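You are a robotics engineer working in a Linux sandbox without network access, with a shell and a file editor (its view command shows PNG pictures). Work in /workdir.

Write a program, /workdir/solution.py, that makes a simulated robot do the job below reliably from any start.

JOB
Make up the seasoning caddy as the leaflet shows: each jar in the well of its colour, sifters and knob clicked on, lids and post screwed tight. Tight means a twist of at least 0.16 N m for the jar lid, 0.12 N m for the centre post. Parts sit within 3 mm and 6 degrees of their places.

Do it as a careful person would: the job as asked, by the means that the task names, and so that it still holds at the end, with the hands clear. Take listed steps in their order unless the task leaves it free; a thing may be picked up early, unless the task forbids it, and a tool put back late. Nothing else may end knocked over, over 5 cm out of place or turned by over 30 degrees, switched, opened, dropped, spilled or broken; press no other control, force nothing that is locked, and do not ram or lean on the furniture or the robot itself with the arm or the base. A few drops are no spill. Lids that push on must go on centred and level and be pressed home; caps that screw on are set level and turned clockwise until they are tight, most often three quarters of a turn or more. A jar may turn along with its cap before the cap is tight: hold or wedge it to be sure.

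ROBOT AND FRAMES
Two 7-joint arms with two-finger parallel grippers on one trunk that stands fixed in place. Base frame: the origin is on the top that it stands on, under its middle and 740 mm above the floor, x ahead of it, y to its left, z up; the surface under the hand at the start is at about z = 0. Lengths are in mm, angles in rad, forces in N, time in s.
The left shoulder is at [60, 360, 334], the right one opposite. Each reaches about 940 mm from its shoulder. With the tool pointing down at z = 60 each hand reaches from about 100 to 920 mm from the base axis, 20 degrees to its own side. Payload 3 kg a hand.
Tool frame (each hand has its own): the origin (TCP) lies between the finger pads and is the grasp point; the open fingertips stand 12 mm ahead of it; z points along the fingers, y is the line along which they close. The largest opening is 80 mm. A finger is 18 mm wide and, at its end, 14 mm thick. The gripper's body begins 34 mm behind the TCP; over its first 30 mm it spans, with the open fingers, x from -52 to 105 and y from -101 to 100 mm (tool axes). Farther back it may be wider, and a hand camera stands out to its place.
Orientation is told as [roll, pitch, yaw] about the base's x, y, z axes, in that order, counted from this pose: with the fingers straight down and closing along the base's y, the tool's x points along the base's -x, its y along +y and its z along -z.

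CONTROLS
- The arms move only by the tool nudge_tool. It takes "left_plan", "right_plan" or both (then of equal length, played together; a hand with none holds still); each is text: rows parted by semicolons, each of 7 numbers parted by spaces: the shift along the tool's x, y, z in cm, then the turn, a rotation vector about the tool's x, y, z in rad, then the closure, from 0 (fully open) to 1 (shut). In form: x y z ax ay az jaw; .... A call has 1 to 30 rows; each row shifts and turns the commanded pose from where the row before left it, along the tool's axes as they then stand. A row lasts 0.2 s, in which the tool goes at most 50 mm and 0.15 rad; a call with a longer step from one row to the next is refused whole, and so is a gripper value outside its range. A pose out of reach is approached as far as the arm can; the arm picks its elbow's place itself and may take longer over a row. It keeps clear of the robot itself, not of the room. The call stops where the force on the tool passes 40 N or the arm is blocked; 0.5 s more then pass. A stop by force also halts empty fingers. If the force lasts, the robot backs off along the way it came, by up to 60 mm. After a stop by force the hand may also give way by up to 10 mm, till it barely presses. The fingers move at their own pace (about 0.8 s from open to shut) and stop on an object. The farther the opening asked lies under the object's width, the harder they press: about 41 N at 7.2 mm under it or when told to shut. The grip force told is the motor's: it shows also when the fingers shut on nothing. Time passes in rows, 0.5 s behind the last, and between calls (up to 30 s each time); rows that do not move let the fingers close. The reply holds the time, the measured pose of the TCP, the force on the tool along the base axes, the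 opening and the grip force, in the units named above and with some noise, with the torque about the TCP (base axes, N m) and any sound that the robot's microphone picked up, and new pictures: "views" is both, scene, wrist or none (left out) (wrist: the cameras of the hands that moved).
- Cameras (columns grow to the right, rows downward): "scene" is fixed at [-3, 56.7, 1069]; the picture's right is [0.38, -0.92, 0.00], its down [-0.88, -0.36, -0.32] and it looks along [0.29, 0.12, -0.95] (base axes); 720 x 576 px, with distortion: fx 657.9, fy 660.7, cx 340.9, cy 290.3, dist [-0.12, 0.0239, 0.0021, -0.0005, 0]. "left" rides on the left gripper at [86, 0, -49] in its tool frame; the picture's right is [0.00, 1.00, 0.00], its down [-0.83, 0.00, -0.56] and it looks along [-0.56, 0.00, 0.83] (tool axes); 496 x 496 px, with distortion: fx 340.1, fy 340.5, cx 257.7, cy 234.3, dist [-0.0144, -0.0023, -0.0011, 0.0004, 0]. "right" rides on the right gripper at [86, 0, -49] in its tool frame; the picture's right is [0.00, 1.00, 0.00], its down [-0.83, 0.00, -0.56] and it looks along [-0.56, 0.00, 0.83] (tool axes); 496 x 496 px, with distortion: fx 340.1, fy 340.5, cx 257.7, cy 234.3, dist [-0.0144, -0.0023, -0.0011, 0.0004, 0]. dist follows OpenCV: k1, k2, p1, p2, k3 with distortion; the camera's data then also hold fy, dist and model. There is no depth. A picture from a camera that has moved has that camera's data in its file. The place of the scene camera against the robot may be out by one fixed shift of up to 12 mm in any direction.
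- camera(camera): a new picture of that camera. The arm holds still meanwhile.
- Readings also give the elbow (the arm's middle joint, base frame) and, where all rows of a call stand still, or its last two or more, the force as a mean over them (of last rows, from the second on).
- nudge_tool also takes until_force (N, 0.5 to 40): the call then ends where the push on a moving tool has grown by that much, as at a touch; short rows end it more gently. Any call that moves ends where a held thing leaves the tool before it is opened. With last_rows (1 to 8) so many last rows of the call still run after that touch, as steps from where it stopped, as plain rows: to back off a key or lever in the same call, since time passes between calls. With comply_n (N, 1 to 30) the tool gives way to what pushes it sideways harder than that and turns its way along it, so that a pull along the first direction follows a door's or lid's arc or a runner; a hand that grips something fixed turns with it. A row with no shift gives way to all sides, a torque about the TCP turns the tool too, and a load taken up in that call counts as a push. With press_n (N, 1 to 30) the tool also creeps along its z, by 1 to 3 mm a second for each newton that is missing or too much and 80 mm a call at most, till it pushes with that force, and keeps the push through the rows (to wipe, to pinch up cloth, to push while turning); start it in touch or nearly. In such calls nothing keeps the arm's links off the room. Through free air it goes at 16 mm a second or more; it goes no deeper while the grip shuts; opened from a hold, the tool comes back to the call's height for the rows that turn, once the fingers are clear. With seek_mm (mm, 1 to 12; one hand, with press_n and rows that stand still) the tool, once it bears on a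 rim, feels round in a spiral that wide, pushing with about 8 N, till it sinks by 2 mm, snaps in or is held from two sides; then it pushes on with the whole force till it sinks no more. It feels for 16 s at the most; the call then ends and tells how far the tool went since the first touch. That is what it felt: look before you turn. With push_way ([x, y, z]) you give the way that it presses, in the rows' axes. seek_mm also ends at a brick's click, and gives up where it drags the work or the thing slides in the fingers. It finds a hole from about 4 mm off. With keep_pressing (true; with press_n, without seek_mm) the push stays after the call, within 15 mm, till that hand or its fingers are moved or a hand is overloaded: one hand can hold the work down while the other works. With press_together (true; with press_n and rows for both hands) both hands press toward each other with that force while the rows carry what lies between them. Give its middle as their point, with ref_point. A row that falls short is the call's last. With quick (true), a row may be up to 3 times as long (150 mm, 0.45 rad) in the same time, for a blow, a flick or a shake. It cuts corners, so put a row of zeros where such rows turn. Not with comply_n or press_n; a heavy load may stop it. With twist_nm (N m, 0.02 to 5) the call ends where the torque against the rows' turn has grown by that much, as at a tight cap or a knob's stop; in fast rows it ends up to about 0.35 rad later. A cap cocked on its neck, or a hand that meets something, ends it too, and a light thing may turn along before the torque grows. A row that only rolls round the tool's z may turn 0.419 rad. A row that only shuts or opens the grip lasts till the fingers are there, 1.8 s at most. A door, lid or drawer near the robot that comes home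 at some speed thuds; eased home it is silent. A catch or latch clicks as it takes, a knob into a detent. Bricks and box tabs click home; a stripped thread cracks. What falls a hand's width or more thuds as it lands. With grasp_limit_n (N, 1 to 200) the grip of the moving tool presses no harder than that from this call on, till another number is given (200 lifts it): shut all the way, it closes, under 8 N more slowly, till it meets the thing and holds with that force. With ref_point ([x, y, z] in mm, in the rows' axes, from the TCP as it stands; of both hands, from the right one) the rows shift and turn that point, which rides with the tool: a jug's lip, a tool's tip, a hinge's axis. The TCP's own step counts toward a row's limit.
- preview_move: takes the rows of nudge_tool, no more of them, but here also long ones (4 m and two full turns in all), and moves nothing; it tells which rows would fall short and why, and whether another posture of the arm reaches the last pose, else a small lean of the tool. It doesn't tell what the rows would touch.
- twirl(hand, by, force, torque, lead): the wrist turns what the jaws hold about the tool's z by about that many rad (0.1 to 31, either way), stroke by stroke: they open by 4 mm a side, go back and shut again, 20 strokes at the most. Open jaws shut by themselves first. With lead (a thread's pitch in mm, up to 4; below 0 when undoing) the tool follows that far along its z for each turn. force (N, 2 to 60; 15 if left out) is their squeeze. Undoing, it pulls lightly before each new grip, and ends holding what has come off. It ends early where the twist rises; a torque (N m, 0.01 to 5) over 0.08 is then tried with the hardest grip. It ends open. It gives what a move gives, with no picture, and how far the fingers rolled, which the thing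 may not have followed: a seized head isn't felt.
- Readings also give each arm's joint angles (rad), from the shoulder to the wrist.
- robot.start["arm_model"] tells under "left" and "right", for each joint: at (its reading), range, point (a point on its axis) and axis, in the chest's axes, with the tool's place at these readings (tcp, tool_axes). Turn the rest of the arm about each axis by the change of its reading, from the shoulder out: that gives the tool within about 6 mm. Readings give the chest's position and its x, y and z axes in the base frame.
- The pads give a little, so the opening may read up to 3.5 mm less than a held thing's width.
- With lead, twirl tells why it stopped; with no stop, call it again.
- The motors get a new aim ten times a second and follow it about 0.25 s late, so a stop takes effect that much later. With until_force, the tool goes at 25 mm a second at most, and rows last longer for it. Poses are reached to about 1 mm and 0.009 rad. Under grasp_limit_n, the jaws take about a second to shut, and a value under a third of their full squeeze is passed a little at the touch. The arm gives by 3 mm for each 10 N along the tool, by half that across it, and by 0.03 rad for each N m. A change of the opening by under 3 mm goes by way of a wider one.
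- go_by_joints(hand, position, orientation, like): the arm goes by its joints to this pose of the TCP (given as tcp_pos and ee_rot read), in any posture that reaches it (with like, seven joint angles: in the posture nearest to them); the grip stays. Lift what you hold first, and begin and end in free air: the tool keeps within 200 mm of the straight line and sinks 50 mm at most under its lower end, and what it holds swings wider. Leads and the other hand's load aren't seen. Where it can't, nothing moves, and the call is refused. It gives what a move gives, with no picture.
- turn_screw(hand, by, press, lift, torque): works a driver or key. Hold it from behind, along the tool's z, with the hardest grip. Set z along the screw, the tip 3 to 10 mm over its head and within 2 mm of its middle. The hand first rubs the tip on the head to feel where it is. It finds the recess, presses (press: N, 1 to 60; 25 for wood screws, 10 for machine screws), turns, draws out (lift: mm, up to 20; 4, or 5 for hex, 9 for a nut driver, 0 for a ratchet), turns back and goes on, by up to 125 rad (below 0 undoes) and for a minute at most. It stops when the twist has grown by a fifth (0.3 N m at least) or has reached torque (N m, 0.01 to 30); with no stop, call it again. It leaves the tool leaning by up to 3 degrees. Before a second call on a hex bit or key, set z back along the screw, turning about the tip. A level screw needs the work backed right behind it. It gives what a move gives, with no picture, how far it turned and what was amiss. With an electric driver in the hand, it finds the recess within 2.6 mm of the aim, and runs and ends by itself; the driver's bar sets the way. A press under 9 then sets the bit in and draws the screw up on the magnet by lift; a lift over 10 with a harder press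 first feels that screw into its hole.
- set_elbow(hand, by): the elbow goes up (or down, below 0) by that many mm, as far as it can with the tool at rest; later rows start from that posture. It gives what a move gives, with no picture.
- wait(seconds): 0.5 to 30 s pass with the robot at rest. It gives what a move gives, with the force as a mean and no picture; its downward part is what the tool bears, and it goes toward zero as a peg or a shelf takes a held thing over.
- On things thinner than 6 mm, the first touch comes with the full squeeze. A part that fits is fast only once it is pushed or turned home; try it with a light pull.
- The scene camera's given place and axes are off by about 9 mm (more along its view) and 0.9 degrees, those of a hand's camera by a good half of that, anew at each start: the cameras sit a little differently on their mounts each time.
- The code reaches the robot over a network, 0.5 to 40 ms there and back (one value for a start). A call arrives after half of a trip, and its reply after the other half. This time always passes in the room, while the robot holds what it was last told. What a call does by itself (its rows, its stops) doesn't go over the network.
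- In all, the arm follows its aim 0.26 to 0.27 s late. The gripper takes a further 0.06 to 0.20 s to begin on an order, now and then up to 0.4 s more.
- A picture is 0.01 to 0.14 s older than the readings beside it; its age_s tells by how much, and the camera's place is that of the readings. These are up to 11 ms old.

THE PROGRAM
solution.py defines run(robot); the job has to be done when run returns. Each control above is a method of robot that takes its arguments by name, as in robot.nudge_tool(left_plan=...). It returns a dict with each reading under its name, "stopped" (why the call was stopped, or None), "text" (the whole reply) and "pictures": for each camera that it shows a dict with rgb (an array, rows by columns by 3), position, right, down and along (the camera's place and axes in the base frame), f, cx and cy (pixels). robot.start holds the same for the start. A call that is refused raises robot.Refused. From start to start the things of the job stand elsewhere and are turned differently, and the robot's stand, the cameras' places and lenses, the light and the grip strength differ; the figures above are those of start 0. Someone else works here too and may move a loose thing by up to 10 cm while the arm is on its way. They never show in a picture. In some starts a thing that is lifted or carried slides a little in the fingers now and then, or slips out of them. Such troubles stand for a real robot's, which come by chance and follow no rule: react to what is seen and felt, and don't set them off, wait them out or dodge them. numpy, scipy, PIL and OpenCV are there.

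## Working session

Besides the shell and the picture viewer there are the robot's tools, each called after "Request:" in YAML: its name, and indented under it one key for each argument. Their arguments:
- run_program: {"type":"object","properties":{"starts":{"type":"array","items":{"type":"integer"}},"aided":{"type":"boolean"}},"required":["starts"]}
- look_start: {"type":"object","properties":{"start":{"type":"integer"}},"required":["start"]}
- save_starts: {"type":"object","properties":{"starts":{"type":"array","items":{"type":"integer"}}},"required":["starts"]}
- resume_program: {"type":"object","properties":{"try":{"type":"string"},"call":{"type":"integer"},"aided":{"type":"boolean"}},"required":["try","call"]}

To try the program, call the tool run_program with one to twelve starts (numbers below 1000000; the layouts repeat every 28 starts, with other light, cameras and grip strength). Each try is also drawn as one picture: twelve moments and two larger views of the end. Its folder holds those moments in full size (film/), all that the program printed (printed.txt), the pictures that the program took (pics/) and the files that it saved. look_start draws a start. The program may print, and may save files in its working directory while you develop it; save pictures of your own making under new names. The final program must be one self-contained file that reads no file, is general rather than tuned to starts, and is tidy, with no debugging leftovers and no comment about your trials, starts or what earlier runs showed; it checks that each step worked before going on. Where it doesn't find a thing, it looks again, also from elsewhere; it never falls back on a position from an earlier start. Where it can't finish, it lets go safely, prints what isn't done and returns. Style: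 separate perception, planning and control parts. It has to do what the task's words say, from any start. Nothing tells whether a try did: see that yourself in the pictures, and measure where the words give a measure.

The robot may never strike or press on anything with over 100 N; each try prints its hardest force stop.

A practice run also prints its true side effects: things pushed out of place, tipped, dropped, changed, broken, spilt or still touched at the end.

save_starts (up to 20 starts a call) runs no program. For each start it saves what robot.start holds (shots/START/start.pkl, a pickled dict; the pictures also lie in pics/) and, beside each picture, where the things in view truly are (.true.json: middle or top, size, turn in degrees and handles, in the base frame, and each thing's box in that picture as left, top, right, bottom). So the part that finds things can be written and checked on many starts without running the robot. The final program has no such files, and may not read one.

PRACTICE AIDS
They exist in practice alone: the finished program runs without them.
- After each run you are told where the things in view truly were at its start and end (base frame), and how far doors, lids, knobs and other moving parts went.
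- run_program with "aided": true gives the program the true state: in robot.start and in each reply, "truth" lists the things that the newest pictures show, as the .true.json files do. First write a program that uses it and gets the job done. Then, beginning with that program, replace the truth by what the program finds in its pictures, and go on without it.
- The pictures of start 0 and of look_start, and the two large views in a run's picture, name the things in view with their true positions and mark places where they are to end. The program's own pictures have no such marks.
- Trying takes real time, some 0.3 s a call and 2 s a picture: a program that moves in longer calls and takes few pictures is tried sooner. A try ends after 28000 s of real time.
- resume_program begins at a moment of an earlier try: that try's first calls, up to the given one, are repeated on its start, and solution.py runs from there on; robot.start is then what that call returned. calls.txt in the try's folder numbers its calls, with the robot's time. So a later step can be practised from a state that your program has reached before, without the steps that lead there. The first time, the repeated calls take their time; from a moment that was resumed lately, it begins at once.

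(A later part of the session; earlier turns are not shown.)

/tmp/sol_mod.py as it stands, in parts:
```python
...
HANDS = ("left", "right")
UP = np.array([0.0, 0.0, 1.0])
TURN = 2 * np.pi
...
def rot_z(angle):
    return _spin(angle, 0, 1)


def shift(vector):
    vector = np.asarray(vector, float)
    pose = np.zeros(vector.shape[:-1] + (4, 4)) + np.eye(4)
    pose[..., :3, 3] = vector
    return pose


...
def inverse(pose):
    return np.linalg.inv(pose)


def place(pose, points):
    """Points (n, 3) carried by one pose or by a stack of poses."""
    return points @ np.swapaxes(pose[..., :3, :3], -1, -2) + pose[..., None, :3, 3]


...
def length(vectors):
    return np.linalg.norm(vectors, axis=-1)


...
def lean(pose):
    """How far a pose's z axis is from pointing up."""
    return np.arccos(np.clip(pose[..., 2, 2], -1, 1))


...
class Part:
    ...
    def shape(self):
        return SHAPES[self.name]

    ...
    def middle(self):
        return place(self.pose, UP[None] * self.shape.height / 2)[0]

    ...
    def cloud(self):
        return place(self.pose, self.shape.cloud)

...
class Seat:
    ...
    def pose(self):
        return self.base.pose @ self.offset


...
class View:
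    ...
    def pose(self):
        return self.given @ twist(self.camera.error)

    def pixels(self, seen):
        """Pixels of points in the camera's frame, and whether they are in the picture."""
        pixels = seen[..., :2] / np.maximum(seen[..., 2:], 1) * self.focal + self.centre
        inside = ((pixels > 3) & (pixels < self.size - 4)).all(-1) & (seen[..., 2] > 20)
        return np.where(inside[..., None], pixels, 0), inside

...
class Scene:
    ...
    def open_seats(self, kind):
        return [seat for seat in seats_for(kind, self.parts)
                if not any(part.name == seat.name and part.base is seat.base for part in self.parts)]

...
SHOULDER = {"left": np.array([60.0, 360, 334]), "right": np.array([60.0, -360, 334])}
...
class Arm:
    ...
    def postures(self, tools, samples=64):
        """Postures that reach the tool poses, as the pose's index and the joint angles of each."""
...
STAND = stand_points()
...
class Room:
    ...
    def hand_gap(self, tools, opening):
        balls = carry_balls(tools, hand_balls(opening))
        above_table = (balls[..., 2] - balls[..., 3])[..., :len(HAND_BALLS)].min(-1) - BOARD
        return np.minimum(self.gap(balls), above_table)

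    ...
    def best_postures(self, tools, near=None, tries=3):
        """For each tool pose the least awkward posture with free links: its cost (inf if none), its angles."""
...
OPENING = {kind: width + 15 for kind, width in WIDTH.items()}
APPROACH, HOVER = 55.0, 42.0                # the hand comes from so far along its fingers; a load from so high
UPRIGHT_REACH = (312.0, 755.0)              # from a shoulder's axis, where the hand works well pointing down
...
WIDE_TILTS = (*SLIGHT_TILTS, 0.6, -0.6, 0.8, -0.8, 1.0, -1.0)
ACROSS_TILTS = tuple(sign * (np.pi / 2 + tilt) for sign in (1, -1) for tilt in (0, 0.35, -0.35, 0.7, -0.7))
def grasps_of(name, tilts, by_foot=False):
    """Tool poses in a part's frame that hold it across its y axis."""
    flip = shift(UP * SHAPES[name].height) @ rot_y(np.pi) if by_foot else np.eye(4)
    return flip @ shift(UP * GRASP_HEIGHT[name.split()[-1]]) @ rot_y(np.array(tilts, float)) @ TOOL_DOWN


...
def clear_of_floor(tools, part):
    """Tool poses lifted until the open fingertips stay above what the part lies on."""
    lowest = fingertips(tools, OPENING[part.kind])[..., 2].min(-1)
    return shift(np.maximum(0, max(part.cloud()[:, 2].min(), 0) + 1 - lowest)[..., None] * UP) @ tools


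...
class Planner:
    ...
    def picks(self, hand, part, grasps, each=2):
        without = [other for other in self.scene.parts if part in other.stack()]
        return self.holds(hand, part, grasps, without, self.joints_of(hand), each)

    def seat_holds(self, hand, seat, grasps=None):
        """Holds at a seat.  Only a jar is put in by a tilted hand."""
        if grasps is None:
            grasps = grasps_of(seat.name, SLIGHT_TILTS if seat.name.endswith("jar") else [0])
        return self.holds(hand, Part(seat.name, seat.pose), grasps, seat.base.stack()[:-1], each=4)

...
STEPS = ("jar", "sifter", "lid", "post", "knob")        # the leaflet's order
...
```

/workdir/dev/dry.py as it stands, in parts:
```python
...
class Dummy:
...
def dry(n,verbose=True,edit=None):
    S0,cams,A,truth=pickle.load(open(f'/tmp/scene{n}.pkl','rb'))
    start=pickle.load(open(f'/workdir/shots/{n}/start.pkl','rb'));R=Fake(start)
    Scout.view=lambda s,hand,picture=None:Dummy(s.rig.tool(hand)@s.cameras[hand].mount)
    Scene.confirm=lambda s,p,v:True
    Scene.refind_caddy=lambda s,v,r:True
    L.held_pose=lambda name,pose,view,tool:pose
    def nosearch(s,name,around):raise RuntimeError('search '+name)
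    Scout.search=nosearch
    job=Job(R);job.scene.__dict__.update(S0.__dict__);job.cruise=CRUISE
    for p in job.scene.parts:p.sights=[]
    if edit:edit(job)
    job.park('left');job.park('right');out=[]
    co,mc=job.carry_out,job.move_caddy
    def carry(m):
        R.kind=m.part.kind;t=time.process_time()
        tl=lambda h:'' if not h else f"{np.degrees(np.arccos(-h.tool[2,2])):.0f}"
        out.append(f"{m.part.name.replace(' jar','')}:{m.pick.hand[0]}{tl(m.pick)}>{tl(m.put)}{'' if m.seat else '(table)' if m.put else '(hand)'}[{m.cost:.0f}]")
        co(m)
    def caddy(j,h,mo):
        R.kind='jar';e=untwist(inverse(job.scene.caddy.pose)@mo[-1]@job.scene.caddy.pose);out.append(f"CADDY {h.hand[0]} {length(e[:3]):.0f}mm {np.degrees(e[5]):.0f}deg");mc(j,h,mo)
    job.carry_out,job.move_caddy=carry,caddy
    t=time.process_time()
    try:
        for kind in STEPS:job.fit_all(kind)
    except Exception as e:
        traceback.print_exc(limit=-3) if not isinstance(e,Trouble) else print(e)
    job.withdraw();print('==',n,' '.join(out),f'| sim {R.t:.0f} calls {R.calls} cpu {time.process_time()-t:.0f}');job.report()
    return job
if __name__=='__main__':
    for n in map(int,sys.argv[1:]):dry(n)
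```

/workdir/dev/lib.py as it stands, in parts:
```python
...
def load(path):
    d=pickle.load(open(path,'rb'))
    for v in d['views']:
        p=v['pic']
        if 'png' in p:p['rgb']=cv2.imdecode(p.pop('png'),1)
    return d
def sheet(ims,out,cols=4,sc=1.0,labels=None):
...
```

```bash
cd /workdir; export OMP_NUM_THREADS=1 OPENBLAS_NUM_THREADS=1; (timeout 500 python -m dev.dry 0 6 8 > /tmp/a.txt 2>&1 & timeout 500 python -m dev.dry 11 13 22 > /tmp/b.txt 2>&1; wait); cat /tmp/a.txt /tmp/b.txt
```

```text
Setback: no jar can be brought to its place
Setback: no jar can be brought to its place
Setback: no jar can be brought to its place
Setback: no jar can be brought to its place
Setback: no jar can be brought to its place
Setback: no jar can be brought to its place
Setback: no jar can be brought to its place
Setback: no jar can be brought to its place
Setback: no jar can be brought to its place
Setback: no jar can be brought to its place
Setback: no jar can be brought to its place
Setback: no jar can be brought to its place
Setback: no jar can be brought to its place
the jar step was given up
== 0 purple:l11>11[1] blue:l22>23(table)[2] blue:l11>11[3] yellow:l1>0(table)[1] yellow:l23>23[2] | sim 127 calls 66 cpu 23
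Not fitted: 1 x red jar, 1 x green jar, 1 x post, 1 x knob, 5 x lid, 5 x sifter
Setback: no jar can be brought to its place
Setback: no jar can be brought to its place
Setback: no jar can be brought to its place
Setback: no jar can be brought to its place
Setback: no jar can be brought to its place
Setback: no jar can be brought to its place
Setback: no jar can be brought to its place
Setback: no jar can be brought to its place
Setback: no jar can be brought to its place
Setback: no jar can be brought to its place
Setback: no jar can be brought to its place
Setback: no jar can be brought to its place
Setback: no jar can be brought to its place
the jar step was given up
== 6 yellow:l0>0[1] green:l12>11(table)[3] green:l0>0[0] red:l1>0(table)[1] red:l0>0[0] | sim 123 calls 67 cpu 30
Not fitted: 1 x purple jar, 1 x blue jar, 1 x post, 1 x knob, 5 x lid, 5 x sifter
Setback: there is no way for the left arm
Setback: go_by_joints was refused: ik
== 8 purple:l11>11[4] green:r23>23[5] yellow:l5>0(table)[3] blue:r22>23(table)[2] blue:r0>0[1] red:r1>0(table)[1] red:r0>0[0] yellow:l5>0(table)[3] yellow:l0>0(table)[0] yellow:l44>46(table)[6] yellow:l0>0[1] sifter:l0>0[0] sifter:l0>0[0] sifter:r0>0[1] sifter:r0>0[0] sifter:l23>23(table)[4] sifter:l0>0[2] lid:l0>0[1] lid:l0>0[1] lid:l0>0[1] lid:r0>0[1] lid:l0>0[3] post:l0>0[1] knob:l5>11(table)[1] knob:l0>0[1] | sim 816 calls 422 cpu 57
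The caddy is made up.
/workdir/dev/dry.py:55: RuntimeWarning: invalid value encountered in arccos
  tl=lambda h:'' if not h else f"{np.degrees(np.arccos(-h.tool[2,2])):.0f}"
Setback: there is no way for the right arm
Setback: no jar can be brought to its place
Setback: no jar can be brought to its place
Setback: no jar can be brought to its place
Setback: no jar can be brought to its place
Setback: no jar can be brought to its place
Setback: no jar can be brought to its place
Setback: no jar can be brought to its place
Setback: no jar can be brought to its place
Setback: no jar can be brought to its place
Setback: no jar can be brought to its place
Setback: no jar can be brought to its place
Setback: no jar can be brought to its place
the jar step was given up
== 11 green:l11>11[1] purple:r11>11[3] purple:l11>11[3] blue:l0>0(table)[0] blue:l0>0[0] | sim 102 calls 56 cpu 36
Not fitted: 1 x red jar, 1 x yellow jar, 1 x post, 1 x knob, 5 x lid, 5 x sifter
Setback: no lid can be brought to its place
Setback: no lid can be brought to its place
Setback: no lid can be brought to its place
Setback: no lid can be brought to its place
Setback: no lid can be brought to its place
Setback: no lid can be brought to its place
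Setback: no lid can be brought to its place
Setback: no lid can be brought to its place
Setback: no lid can be brought to its place
Setback: no lid can be brought to its place
Setback: no lid can be brought to its place
Setback: no lid can be brought to its place
Setback: no lid can be brought to its place
the lid step was given up
== 13 green:r52>57(table)[14] green:l0>0[4] red:r13>11(table)[4] red:r11>11[1] blue:l41>46(table)[4] blue:l0>0[1] purple:l22>23(table)[1] purple:l0>0[1] yellow:l23>23(table)[2] yellow:l0>0[1] sifter:lnan>0[0] sifter:l0>0[1] sifter:r0>0[1] sifter:r11>11(table)[2] sifter:r0>0[1] sifter:r23>23(table)[4] sifter:r0>0[1] lid:l0>0[1] lid:r0>0[1] lid:r0>0[1] lid:r16>23(table)[7] lid:r0>0[1] | sim 681 calls 347 cpu 80
Not fitted: 1 x post, 1 x knob, 1 x lid
Setback: there is no way for the left arm
Setback: no jar can be brought to its place
Setback: no jar can be brought to its place
Setback: no jar can be brought to its place
Setback: no jar can be brought to its place
Setback: no jar can be brought to its place
Setback: no jar can be brought to its place
Setback: no jar can be brought to its place
Setback: no jar can be brought to its place
Setback: no jar can be brought to its place
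Setback: no jar can be brought to its place
Setback: no jar can be brought to its place
Setback: no jar can be brought to its place
the jar step was given up
== 22 red:l11>11[2] yellow:l11>11[5] green:l0>0(table)[1] green:l0>0[4] green:l0>0[3] blue:l1>0(table)[2] blue:l11>11[2] | sim 179 calls 96 cpu 46
Not fitted: 1 x purple jar, 1 x post, 1 x knob, 5 x lid, 5 x sifter
```

```bash
cd /workdir; cat >> dev/dry.py <<'EOF'
EOF
cat > dev/why.py <<'EOF'
from dev.dry import *
def top(scene,out=None,sc=0.55):
    im=np.full((int(950*sc),int(1900*sc),3),255,np.uint8);y0=scene.caddy.pose[1,3]
    def px(p):return np.int32(np.c_[(y0+750-p[:,1])*sc,(800-p[:,0])*sc])
    def dots(P,c,r=1):
        for u in px(P):cv2.circle(im,tuple(map(int,u)),r,c,-1)
    dots(scene.table.cells[scene.floor.ravel()>0],(230,230,200),3);dots(scene.leaflets,(170,170,170));dots(scene.clutter,(0,140,255),2);dots(STAND[STAND[:,2]<141],(90,90,90))
    C=dict(red=(0,0,255),yellow=(0,200,220),green=(0,160,0),purple=(200,0,160),blue=(255,60,0),lid=(0,0,0),sifter=(200,150,150),post=(30,60,120),knob=(30,60,120),caddy=(120,170,220))
    for p in scene.parts:dots(p.cloud(),C[p.name.split()[0]])
    for h in HANDS:
        for r in UPRIGHT_REACH:cv2.circle(im,tuple(map(int,px(SHOULDER[h][None])[0])),int(r*sc),(200,220,200))
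    b,l,r=scene.walls;cv2.polylines(im,[px(np.array([[b,-1200],[b,l],[-100,l]]))],False,(0,0,0))
    if out:cv2.imwrite(out,im)
    return im
def why(job,part,tilts=WIDE_TILTS,by_foot=False):
    pl=job.planner;print(part.name,part.middle.round(),'lean',np.degrees(lean(part.pose)).round(),'axis',part.pose[:3,2],'radii',[round(length(part.middle[:2]-SHOULDER[h][:2])) for h in HANDS])
    grasps=grasps_of(part.name,tilts,by_foot)
    for hand in HANDS:
        room,opening,count=pl.room(hand,[part]),OPENING[part.kind],4 if part.shape.square else 24
        level_y=0 if part.shape.square else np.arctan2(part.pose[2,1],part.pose[2,0])
        poses=np.repeat(part.pose@rot_z(level_y+np.arange(count)*TURN/count),len(grasps),0);indices=np.tile(np.arange(len(grasps)),count)
        tools=clear_of_floor(poses@grasps[indices],part);lift=tools[:,2,3]-(poses@grasps[indices])[:,2,3]
        gaps=room.hand_gap(tools[:,None]@shift(-UP*np.linspace(0,APPROACH,4)[:,None]),opening).min(1)
        a=(lift<(4.5 if part.kind=='sifter' else 8))&(tools[:,2,2]<-.4);b=a&(gaps>1.5)
        ik=np.zeros(len(tools),bool);ik[room.arm.postures(tools)[0]]=True
        c,_=room.best_postures(tools)
        hs=pl.picks(hand,part,grasps)
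        print('  ',hand,'n',len(tools),'down',a.sum(),'gap',b.sum(),'maxgap',gaps[a].max().round(1) if a.any() else None,'ik',(a&ik).sum(),(b&ik).sum(),'free',(a&np.isfinite(c)).sum(),(b&np.isfinite(c)).sum(),'holds',[round(tilts[h.grasp_index],1) for h in hs])
if __name__=='__main__':
    L.PATIENCE=1
    for n in map(int,sys.argv[1:]):
        job=dry(n);top(job.scene,f'/tmp/top{n}.png')
        kind=next((k for k in STEPS if job.scene.open_seats(k)),None)
        for p in job.scene.parts:
            if p.kind==kind and not p.base:
                why(job,p)
                if not p.stands and kind in('jar','post'):why(job,p,ACROSS_TILTS)
        for s in job.scene.open_seats(kind) if kind else[]:print('  seat',s.name,[len(job.planner.seat_holds(h,s)) for h in HANDS])
EOF
export OMP_NUM_THREADS=1 OPENBLAS_NUM_THREADS=1; (timeout 500 python -m dev.why 0 6 22 > /tmp/a.txt 2>&1 & timeout 500 python -m dev.why 11 13 > /tmp/b.txt 2>&1; wait); cat /tmp/a.txt /tmp/b.txt | grep -v Setback; python -c "
import cv2,numpy as np
I=[cv2.imread(f'/tmp/top{n}.png')[:,:850] for n in (0,6,22,11,13,13)]
cv2.imwrite('/tmp/m.png',np.vstack([np.hstack(I[i:i+2]) for i in (0,2,4)]))"
```

```text
the jar step was given up
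== 0 purple:l11>11[1] yellow:l1>0(table)[1] yellow:l23>23[2] blue:l22>23(table)[2] blue:l11>11[3] | sim 121 calls 65 cpu 15
Not fitted: 1 x red jar, 1 x green jar, 1 x post, 1 x knob, 5 x lid, 5 x sifter
red jar [142. 751.  26.] lean 89.0 axis [-1.    0.03  0.02] radii [400, 1114]
   left n 44 down 0 gap 0 maxgap None ik 0 0 free 0 0 holds []
   right n 44 down 0 gap 0 maxgap None ik 0 0 free 0 0 holds []
red jar [142. 751.  26.] lean 89.0 axis [-1.    0.03  0.02] radii [400, 1114]
   left n 40 down 0 gap 0 maxgap None ik 0 0 free 0 0 holds []
   right n 40 down 0 gap 0 maxgap None ik 0 0 free 0 0 holds []
green jar [477. 597.  20.] lean 89.0 axis [0.87 0.49 0.02] radii [479, 1044]
   left n 44 down 8 gap 0 maxgap -2.9 ik 8 0 free 8 0 holds []
   right n 44 down 8 gap 0 maxgap -2.9 ik 0 0 free 0 0 holds []
green jar [477. 597.  20.] lean 89.0 axis [0.87 0.49 0.02] radii [479, 1044]
   left n 40 down 10 gap 0 maxgap -2.3 ik 10 0 free 10 0 holds []
   right n 40 down 10 gap 0 maxgap -2.3 ik 0 0 free 0 0 holds []
  seat red jar [0, 0]
  seat green jar [8, 17]
the jar step was given up
== 6 yellow:l0>0[1] red:l11>11(table)[1] red:l0>0[0] green:l12>11(table)[4] green:l0>0[1] | sim 124 calls 68 cpu 19
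Not fitted: 1 x purple jar, 1 x blue jar, 1 x post, 1 x knob, 5 x lid, 5 x sifter
purple jar [99.  1. 46.] lean 1.0 axis [-0.02  0.01  1.  ] radii [361, 363]
   left n 44 down 44 gap 0 maxgap -10.5 ik 44 0 free 32 0 holds []
   right n 44 down 44 gap 0 maxgap -10.5 ik 44 0 free 30 0 holds []
purple jar [99.  1. 46.] lean 1.0 axis [-0.02  0.01  1.  ] radii [361, 363]
   left n 40 down 8 gap 0 maxgap -11.2 ik 8 0 free 4 0 holds []
   right n 40 down 8 gap 0 maxgap -11.2 ik 8 0 free 4 0 holds []
blue jar [150.  74.  20.] lean 90.0 axis [-0.97  0.24 -0.  ] radii [299, 444]
   left n 44 down 6 gap 0 maxgap -31.4 ik 6 0 free 4 0 holds []
   right n 44 down 6 gap 0 maxgap -31.4 ik 6 0 free 0 0 holds []
blue jar [150.  74.  20.] lean 90.0 axis [-0.97  0.24 -0.  ] radii [299, 444]
   left n 40 down 10 gap 0 maxgap -10.3 ik 10 0 free 7 0 holds []
   right n 40 down 10 gap 0 maxgap -10.3 ik 10 0 free 3 0 holds []
  seat purple jar [18, 18]
  seat blue jar [3, 3]
the jar step was given up
== 22 red:l11>11[2] yellow:l11>11[5] blue:l1>0(table)[1] blue:l11>11[2] green:l0>0(table)[1] green:l0>0[3] green:l0>0[3] | sim 185 calls 96 cpu 28
Not fitted: 1 x purple jar, 1 x post, 1 x knob, 5 x lid, 5 x sifter
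purple jar [290. 757.  56.] lean 0.0 axis [-0. -0.  1.] radii [459, 1141]
   left n 44 down 44 gap 18 maxgap 38.5 ik 42 18 free 36 18 holds [0.4, 0.6, -0.4, -0.2, 0.2, 0.6, -0.6, 0.8, -0.8, 0.8, 1.0, -0.6, 0.4, 1.0, -0.8, -0.4, -1.0, -1.0]
   right n 44 down 44 gap 18 maxgap 38.5 ik 0 0 free 0 0 holds []
  seat purple jar [0, 0]
/workdir/dev/dry.py:55: RuntimeWarning: invalid value encountered in arccos
  tl=lambda h:'' if not h else f"{np.degrees(np.arccos(-h.tool[2,2])):.0f}"
the jar step was given up
== 11 green:l11>11[1] purple:r11>11[3] purple:l11>11[3] blue:l0>0(table)[0] blue:l0>0[0] | sim 102 calls 56 cpu 23
Not fitted: 1 x red jar, 1 x yellow jar, 1 x post, 1 x knob, 5 x lid, 5 x sifter
red jar [110.   8.  48.] lean 0.0 axis [-0. -0.  1.] radii [356, 371]
   left n 44 down 44 gap 0 maxgap -3.5 ik 44 0 free 34 0 holds []
   right n 44 down 44 gap 0 maxgap -3.5 ik 44 0 free 27 0 holds []
yellow jar [200. 423.  19.] lean 88.0 axis [-0.31  0.95  0.03] radii [154, 796]
   left n 44 down 8 gap 0 maxgap -21.5 ik 8 0 free 0 0 holds []
   right n 44 down 8 gap 0 maxgap -21.5 ik 0 0 free 0 0 holds []
yellow jar [200. 423.  19.] lean 88.0 axis [-0.31  0.95  0.03] radii [154, 796]
   left n 40 down 10 gap 0 maxgap -8.1 ik 10 0 free 5 0 holds []
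   right n 40 down 10 gap 0 maxgap -8.1 ik 4 0 free 0 0 holds []
  seat red jar [18, 13]
  seat yellow jar [18, 8]
the lid step was given up
== 13 red:r13>11(table)[4] red:r11>11[1] yellow:l23>23(table)[2] yellow:l0>0[1] green:r52>57(table)[14] green:r0>0[1] purple:r23>23(table)[2] purple:r0>0[1] blue:l41>46(table)[4] blue:l0>0[1] sifter:lnan>0[0] sifter:l0>0[1] sifter:r0>0[1] sifter:r11>11(table)[2] sifter:r0>0[1] sifter:r23>23(table)[4] sifter:r0>0[1] lid:l0>0[1] lid:r0>0[1] lid:r0>0[1] lid:r16>23(table)[7] lid:r0>0[1] | sim 674 calls 345 cpu 63
Not fitted: 1 x post, 1 x knob, 1 x lid
lid [108. -51.  10.] lean 0.0 axis [0. 0. 1.] radii [413, 313]
   left n 264 down 264 gap 0 maxgap -0.0 ik 260 0 free 84 0 holds []
   right n 264 down 264 gap 0 maxgap -0.0 ik 260 0 free 82 0 holds []
  seat lid [4, 4]
```

View /tmp/m.png

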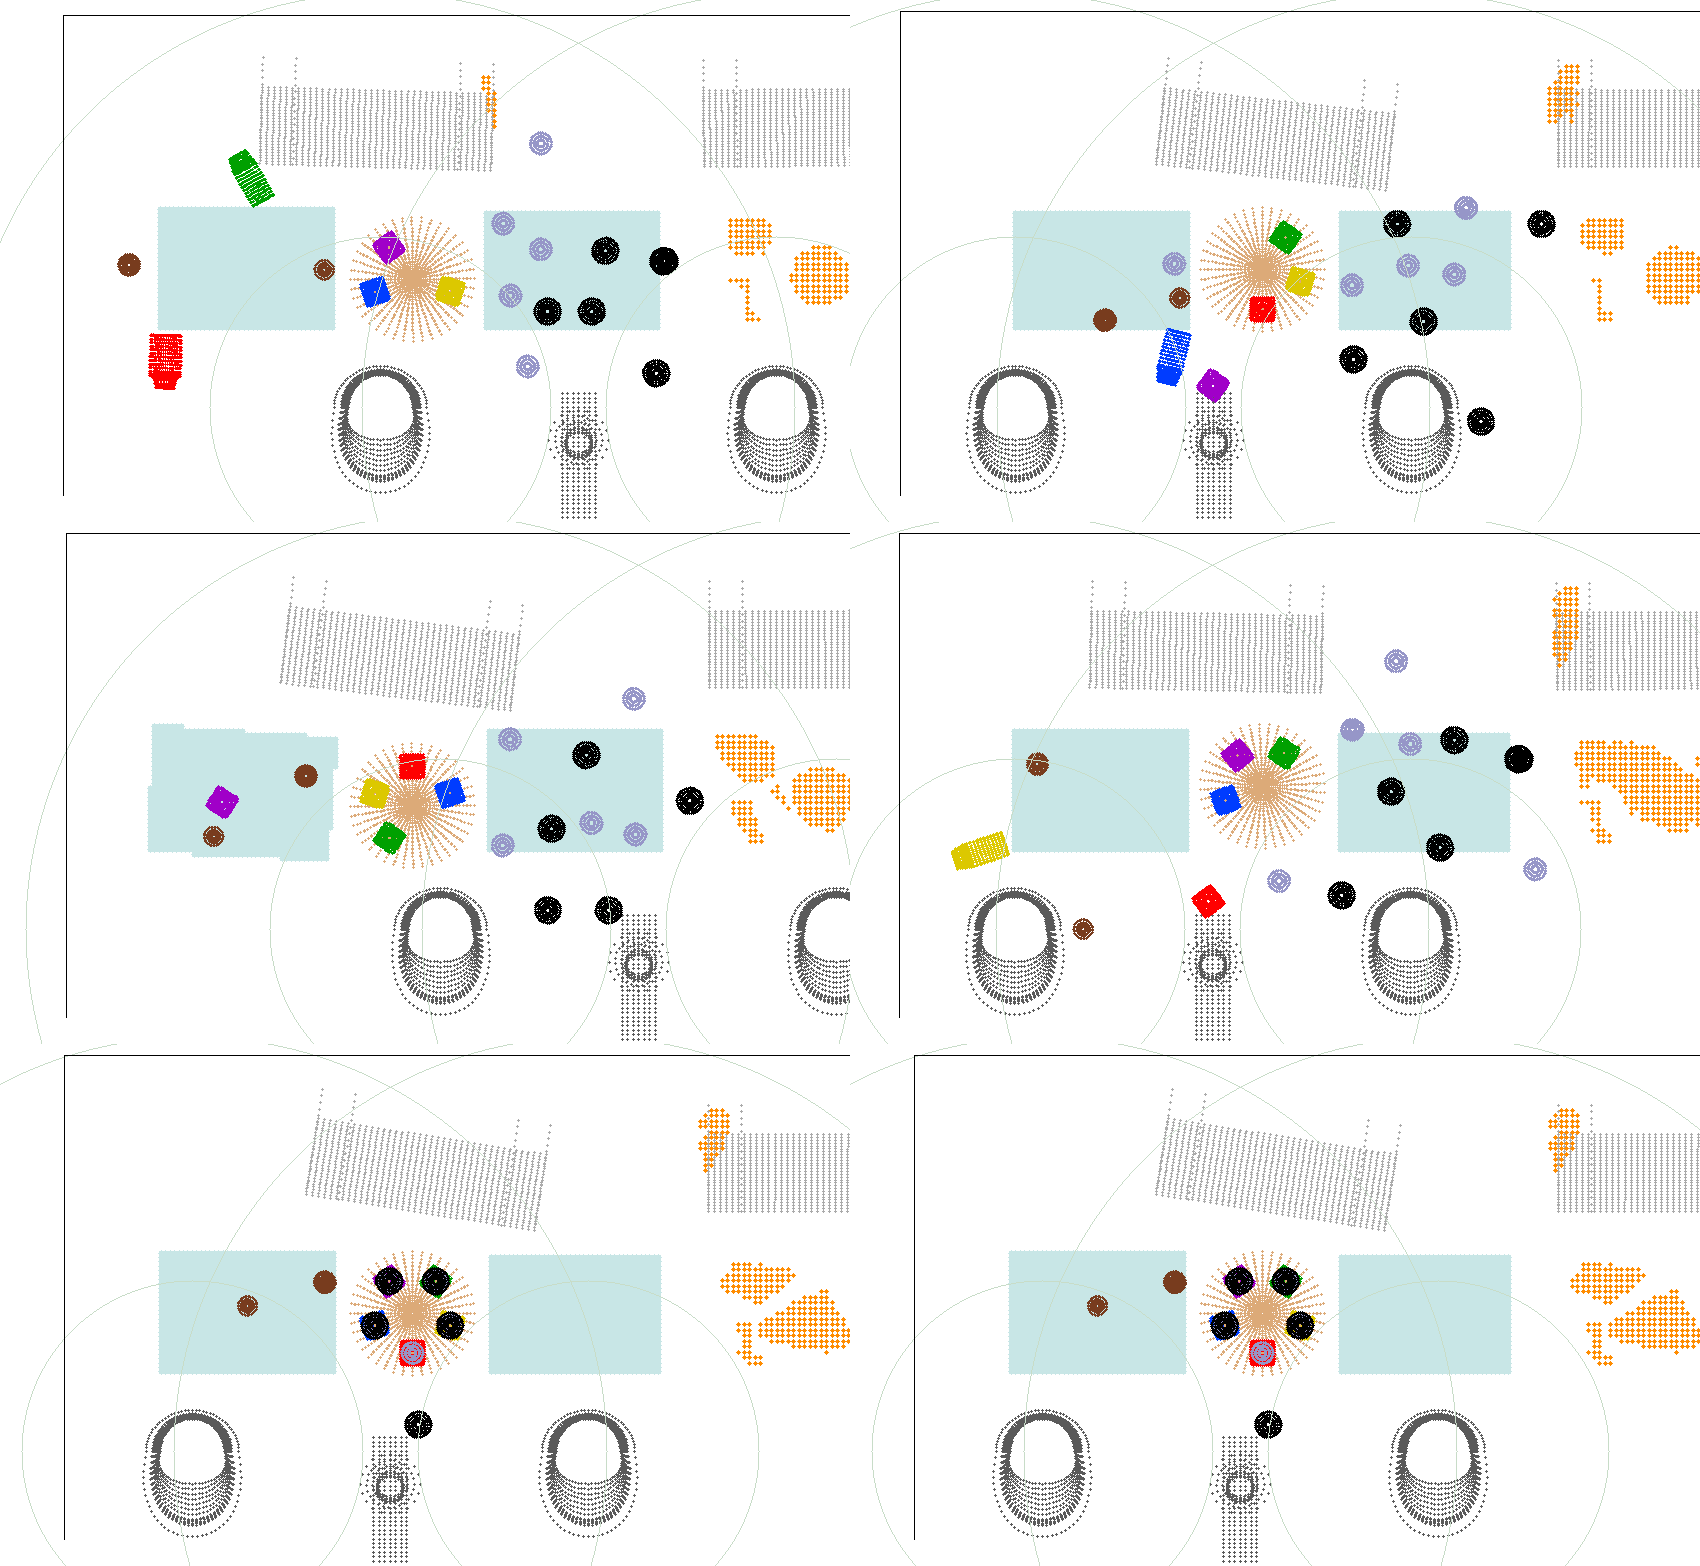

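```bash
cd /workdir; cat > dev/m1.py <<'EOF'
from dev.p0 import *
ims=[]
for n in (6,11,13):
    S,cams,A,truth=pickle.load(open(f'/tmp/scene{n}.pkl','rb'))
    P=np.array([40.,0,60])
    c=[v for v in A if v.pixels(place(inverse(v.pose),P[None]))[1][0] and length(v.pose[:3,3]-P)<480]
    c.sort(key=lambda v:length(v.pose[:3,3]-P))
    for v in c[:4]:
        im=np.uint8(255*(v.rgb/255)**0.55).copy()
        pts=STAND[abs(STAND[:,1])<100];px,ok=v.pixels(place(inverse(v.pose),pts))
        for u in px[ok][::3]:cv2.circle(im,tuple(np.round(u).astype(int)),0,(0,255,255),-1)
        cv2.putText(im,f"{n} {v.pose[:3,3].round()}",(5,15),0,.5,(255,0,0),1);ims.append(im)
sheet(ims,'/tmp/m.jpg',4)
EOF
python -m dev.m1
```

```text
(no output)
```

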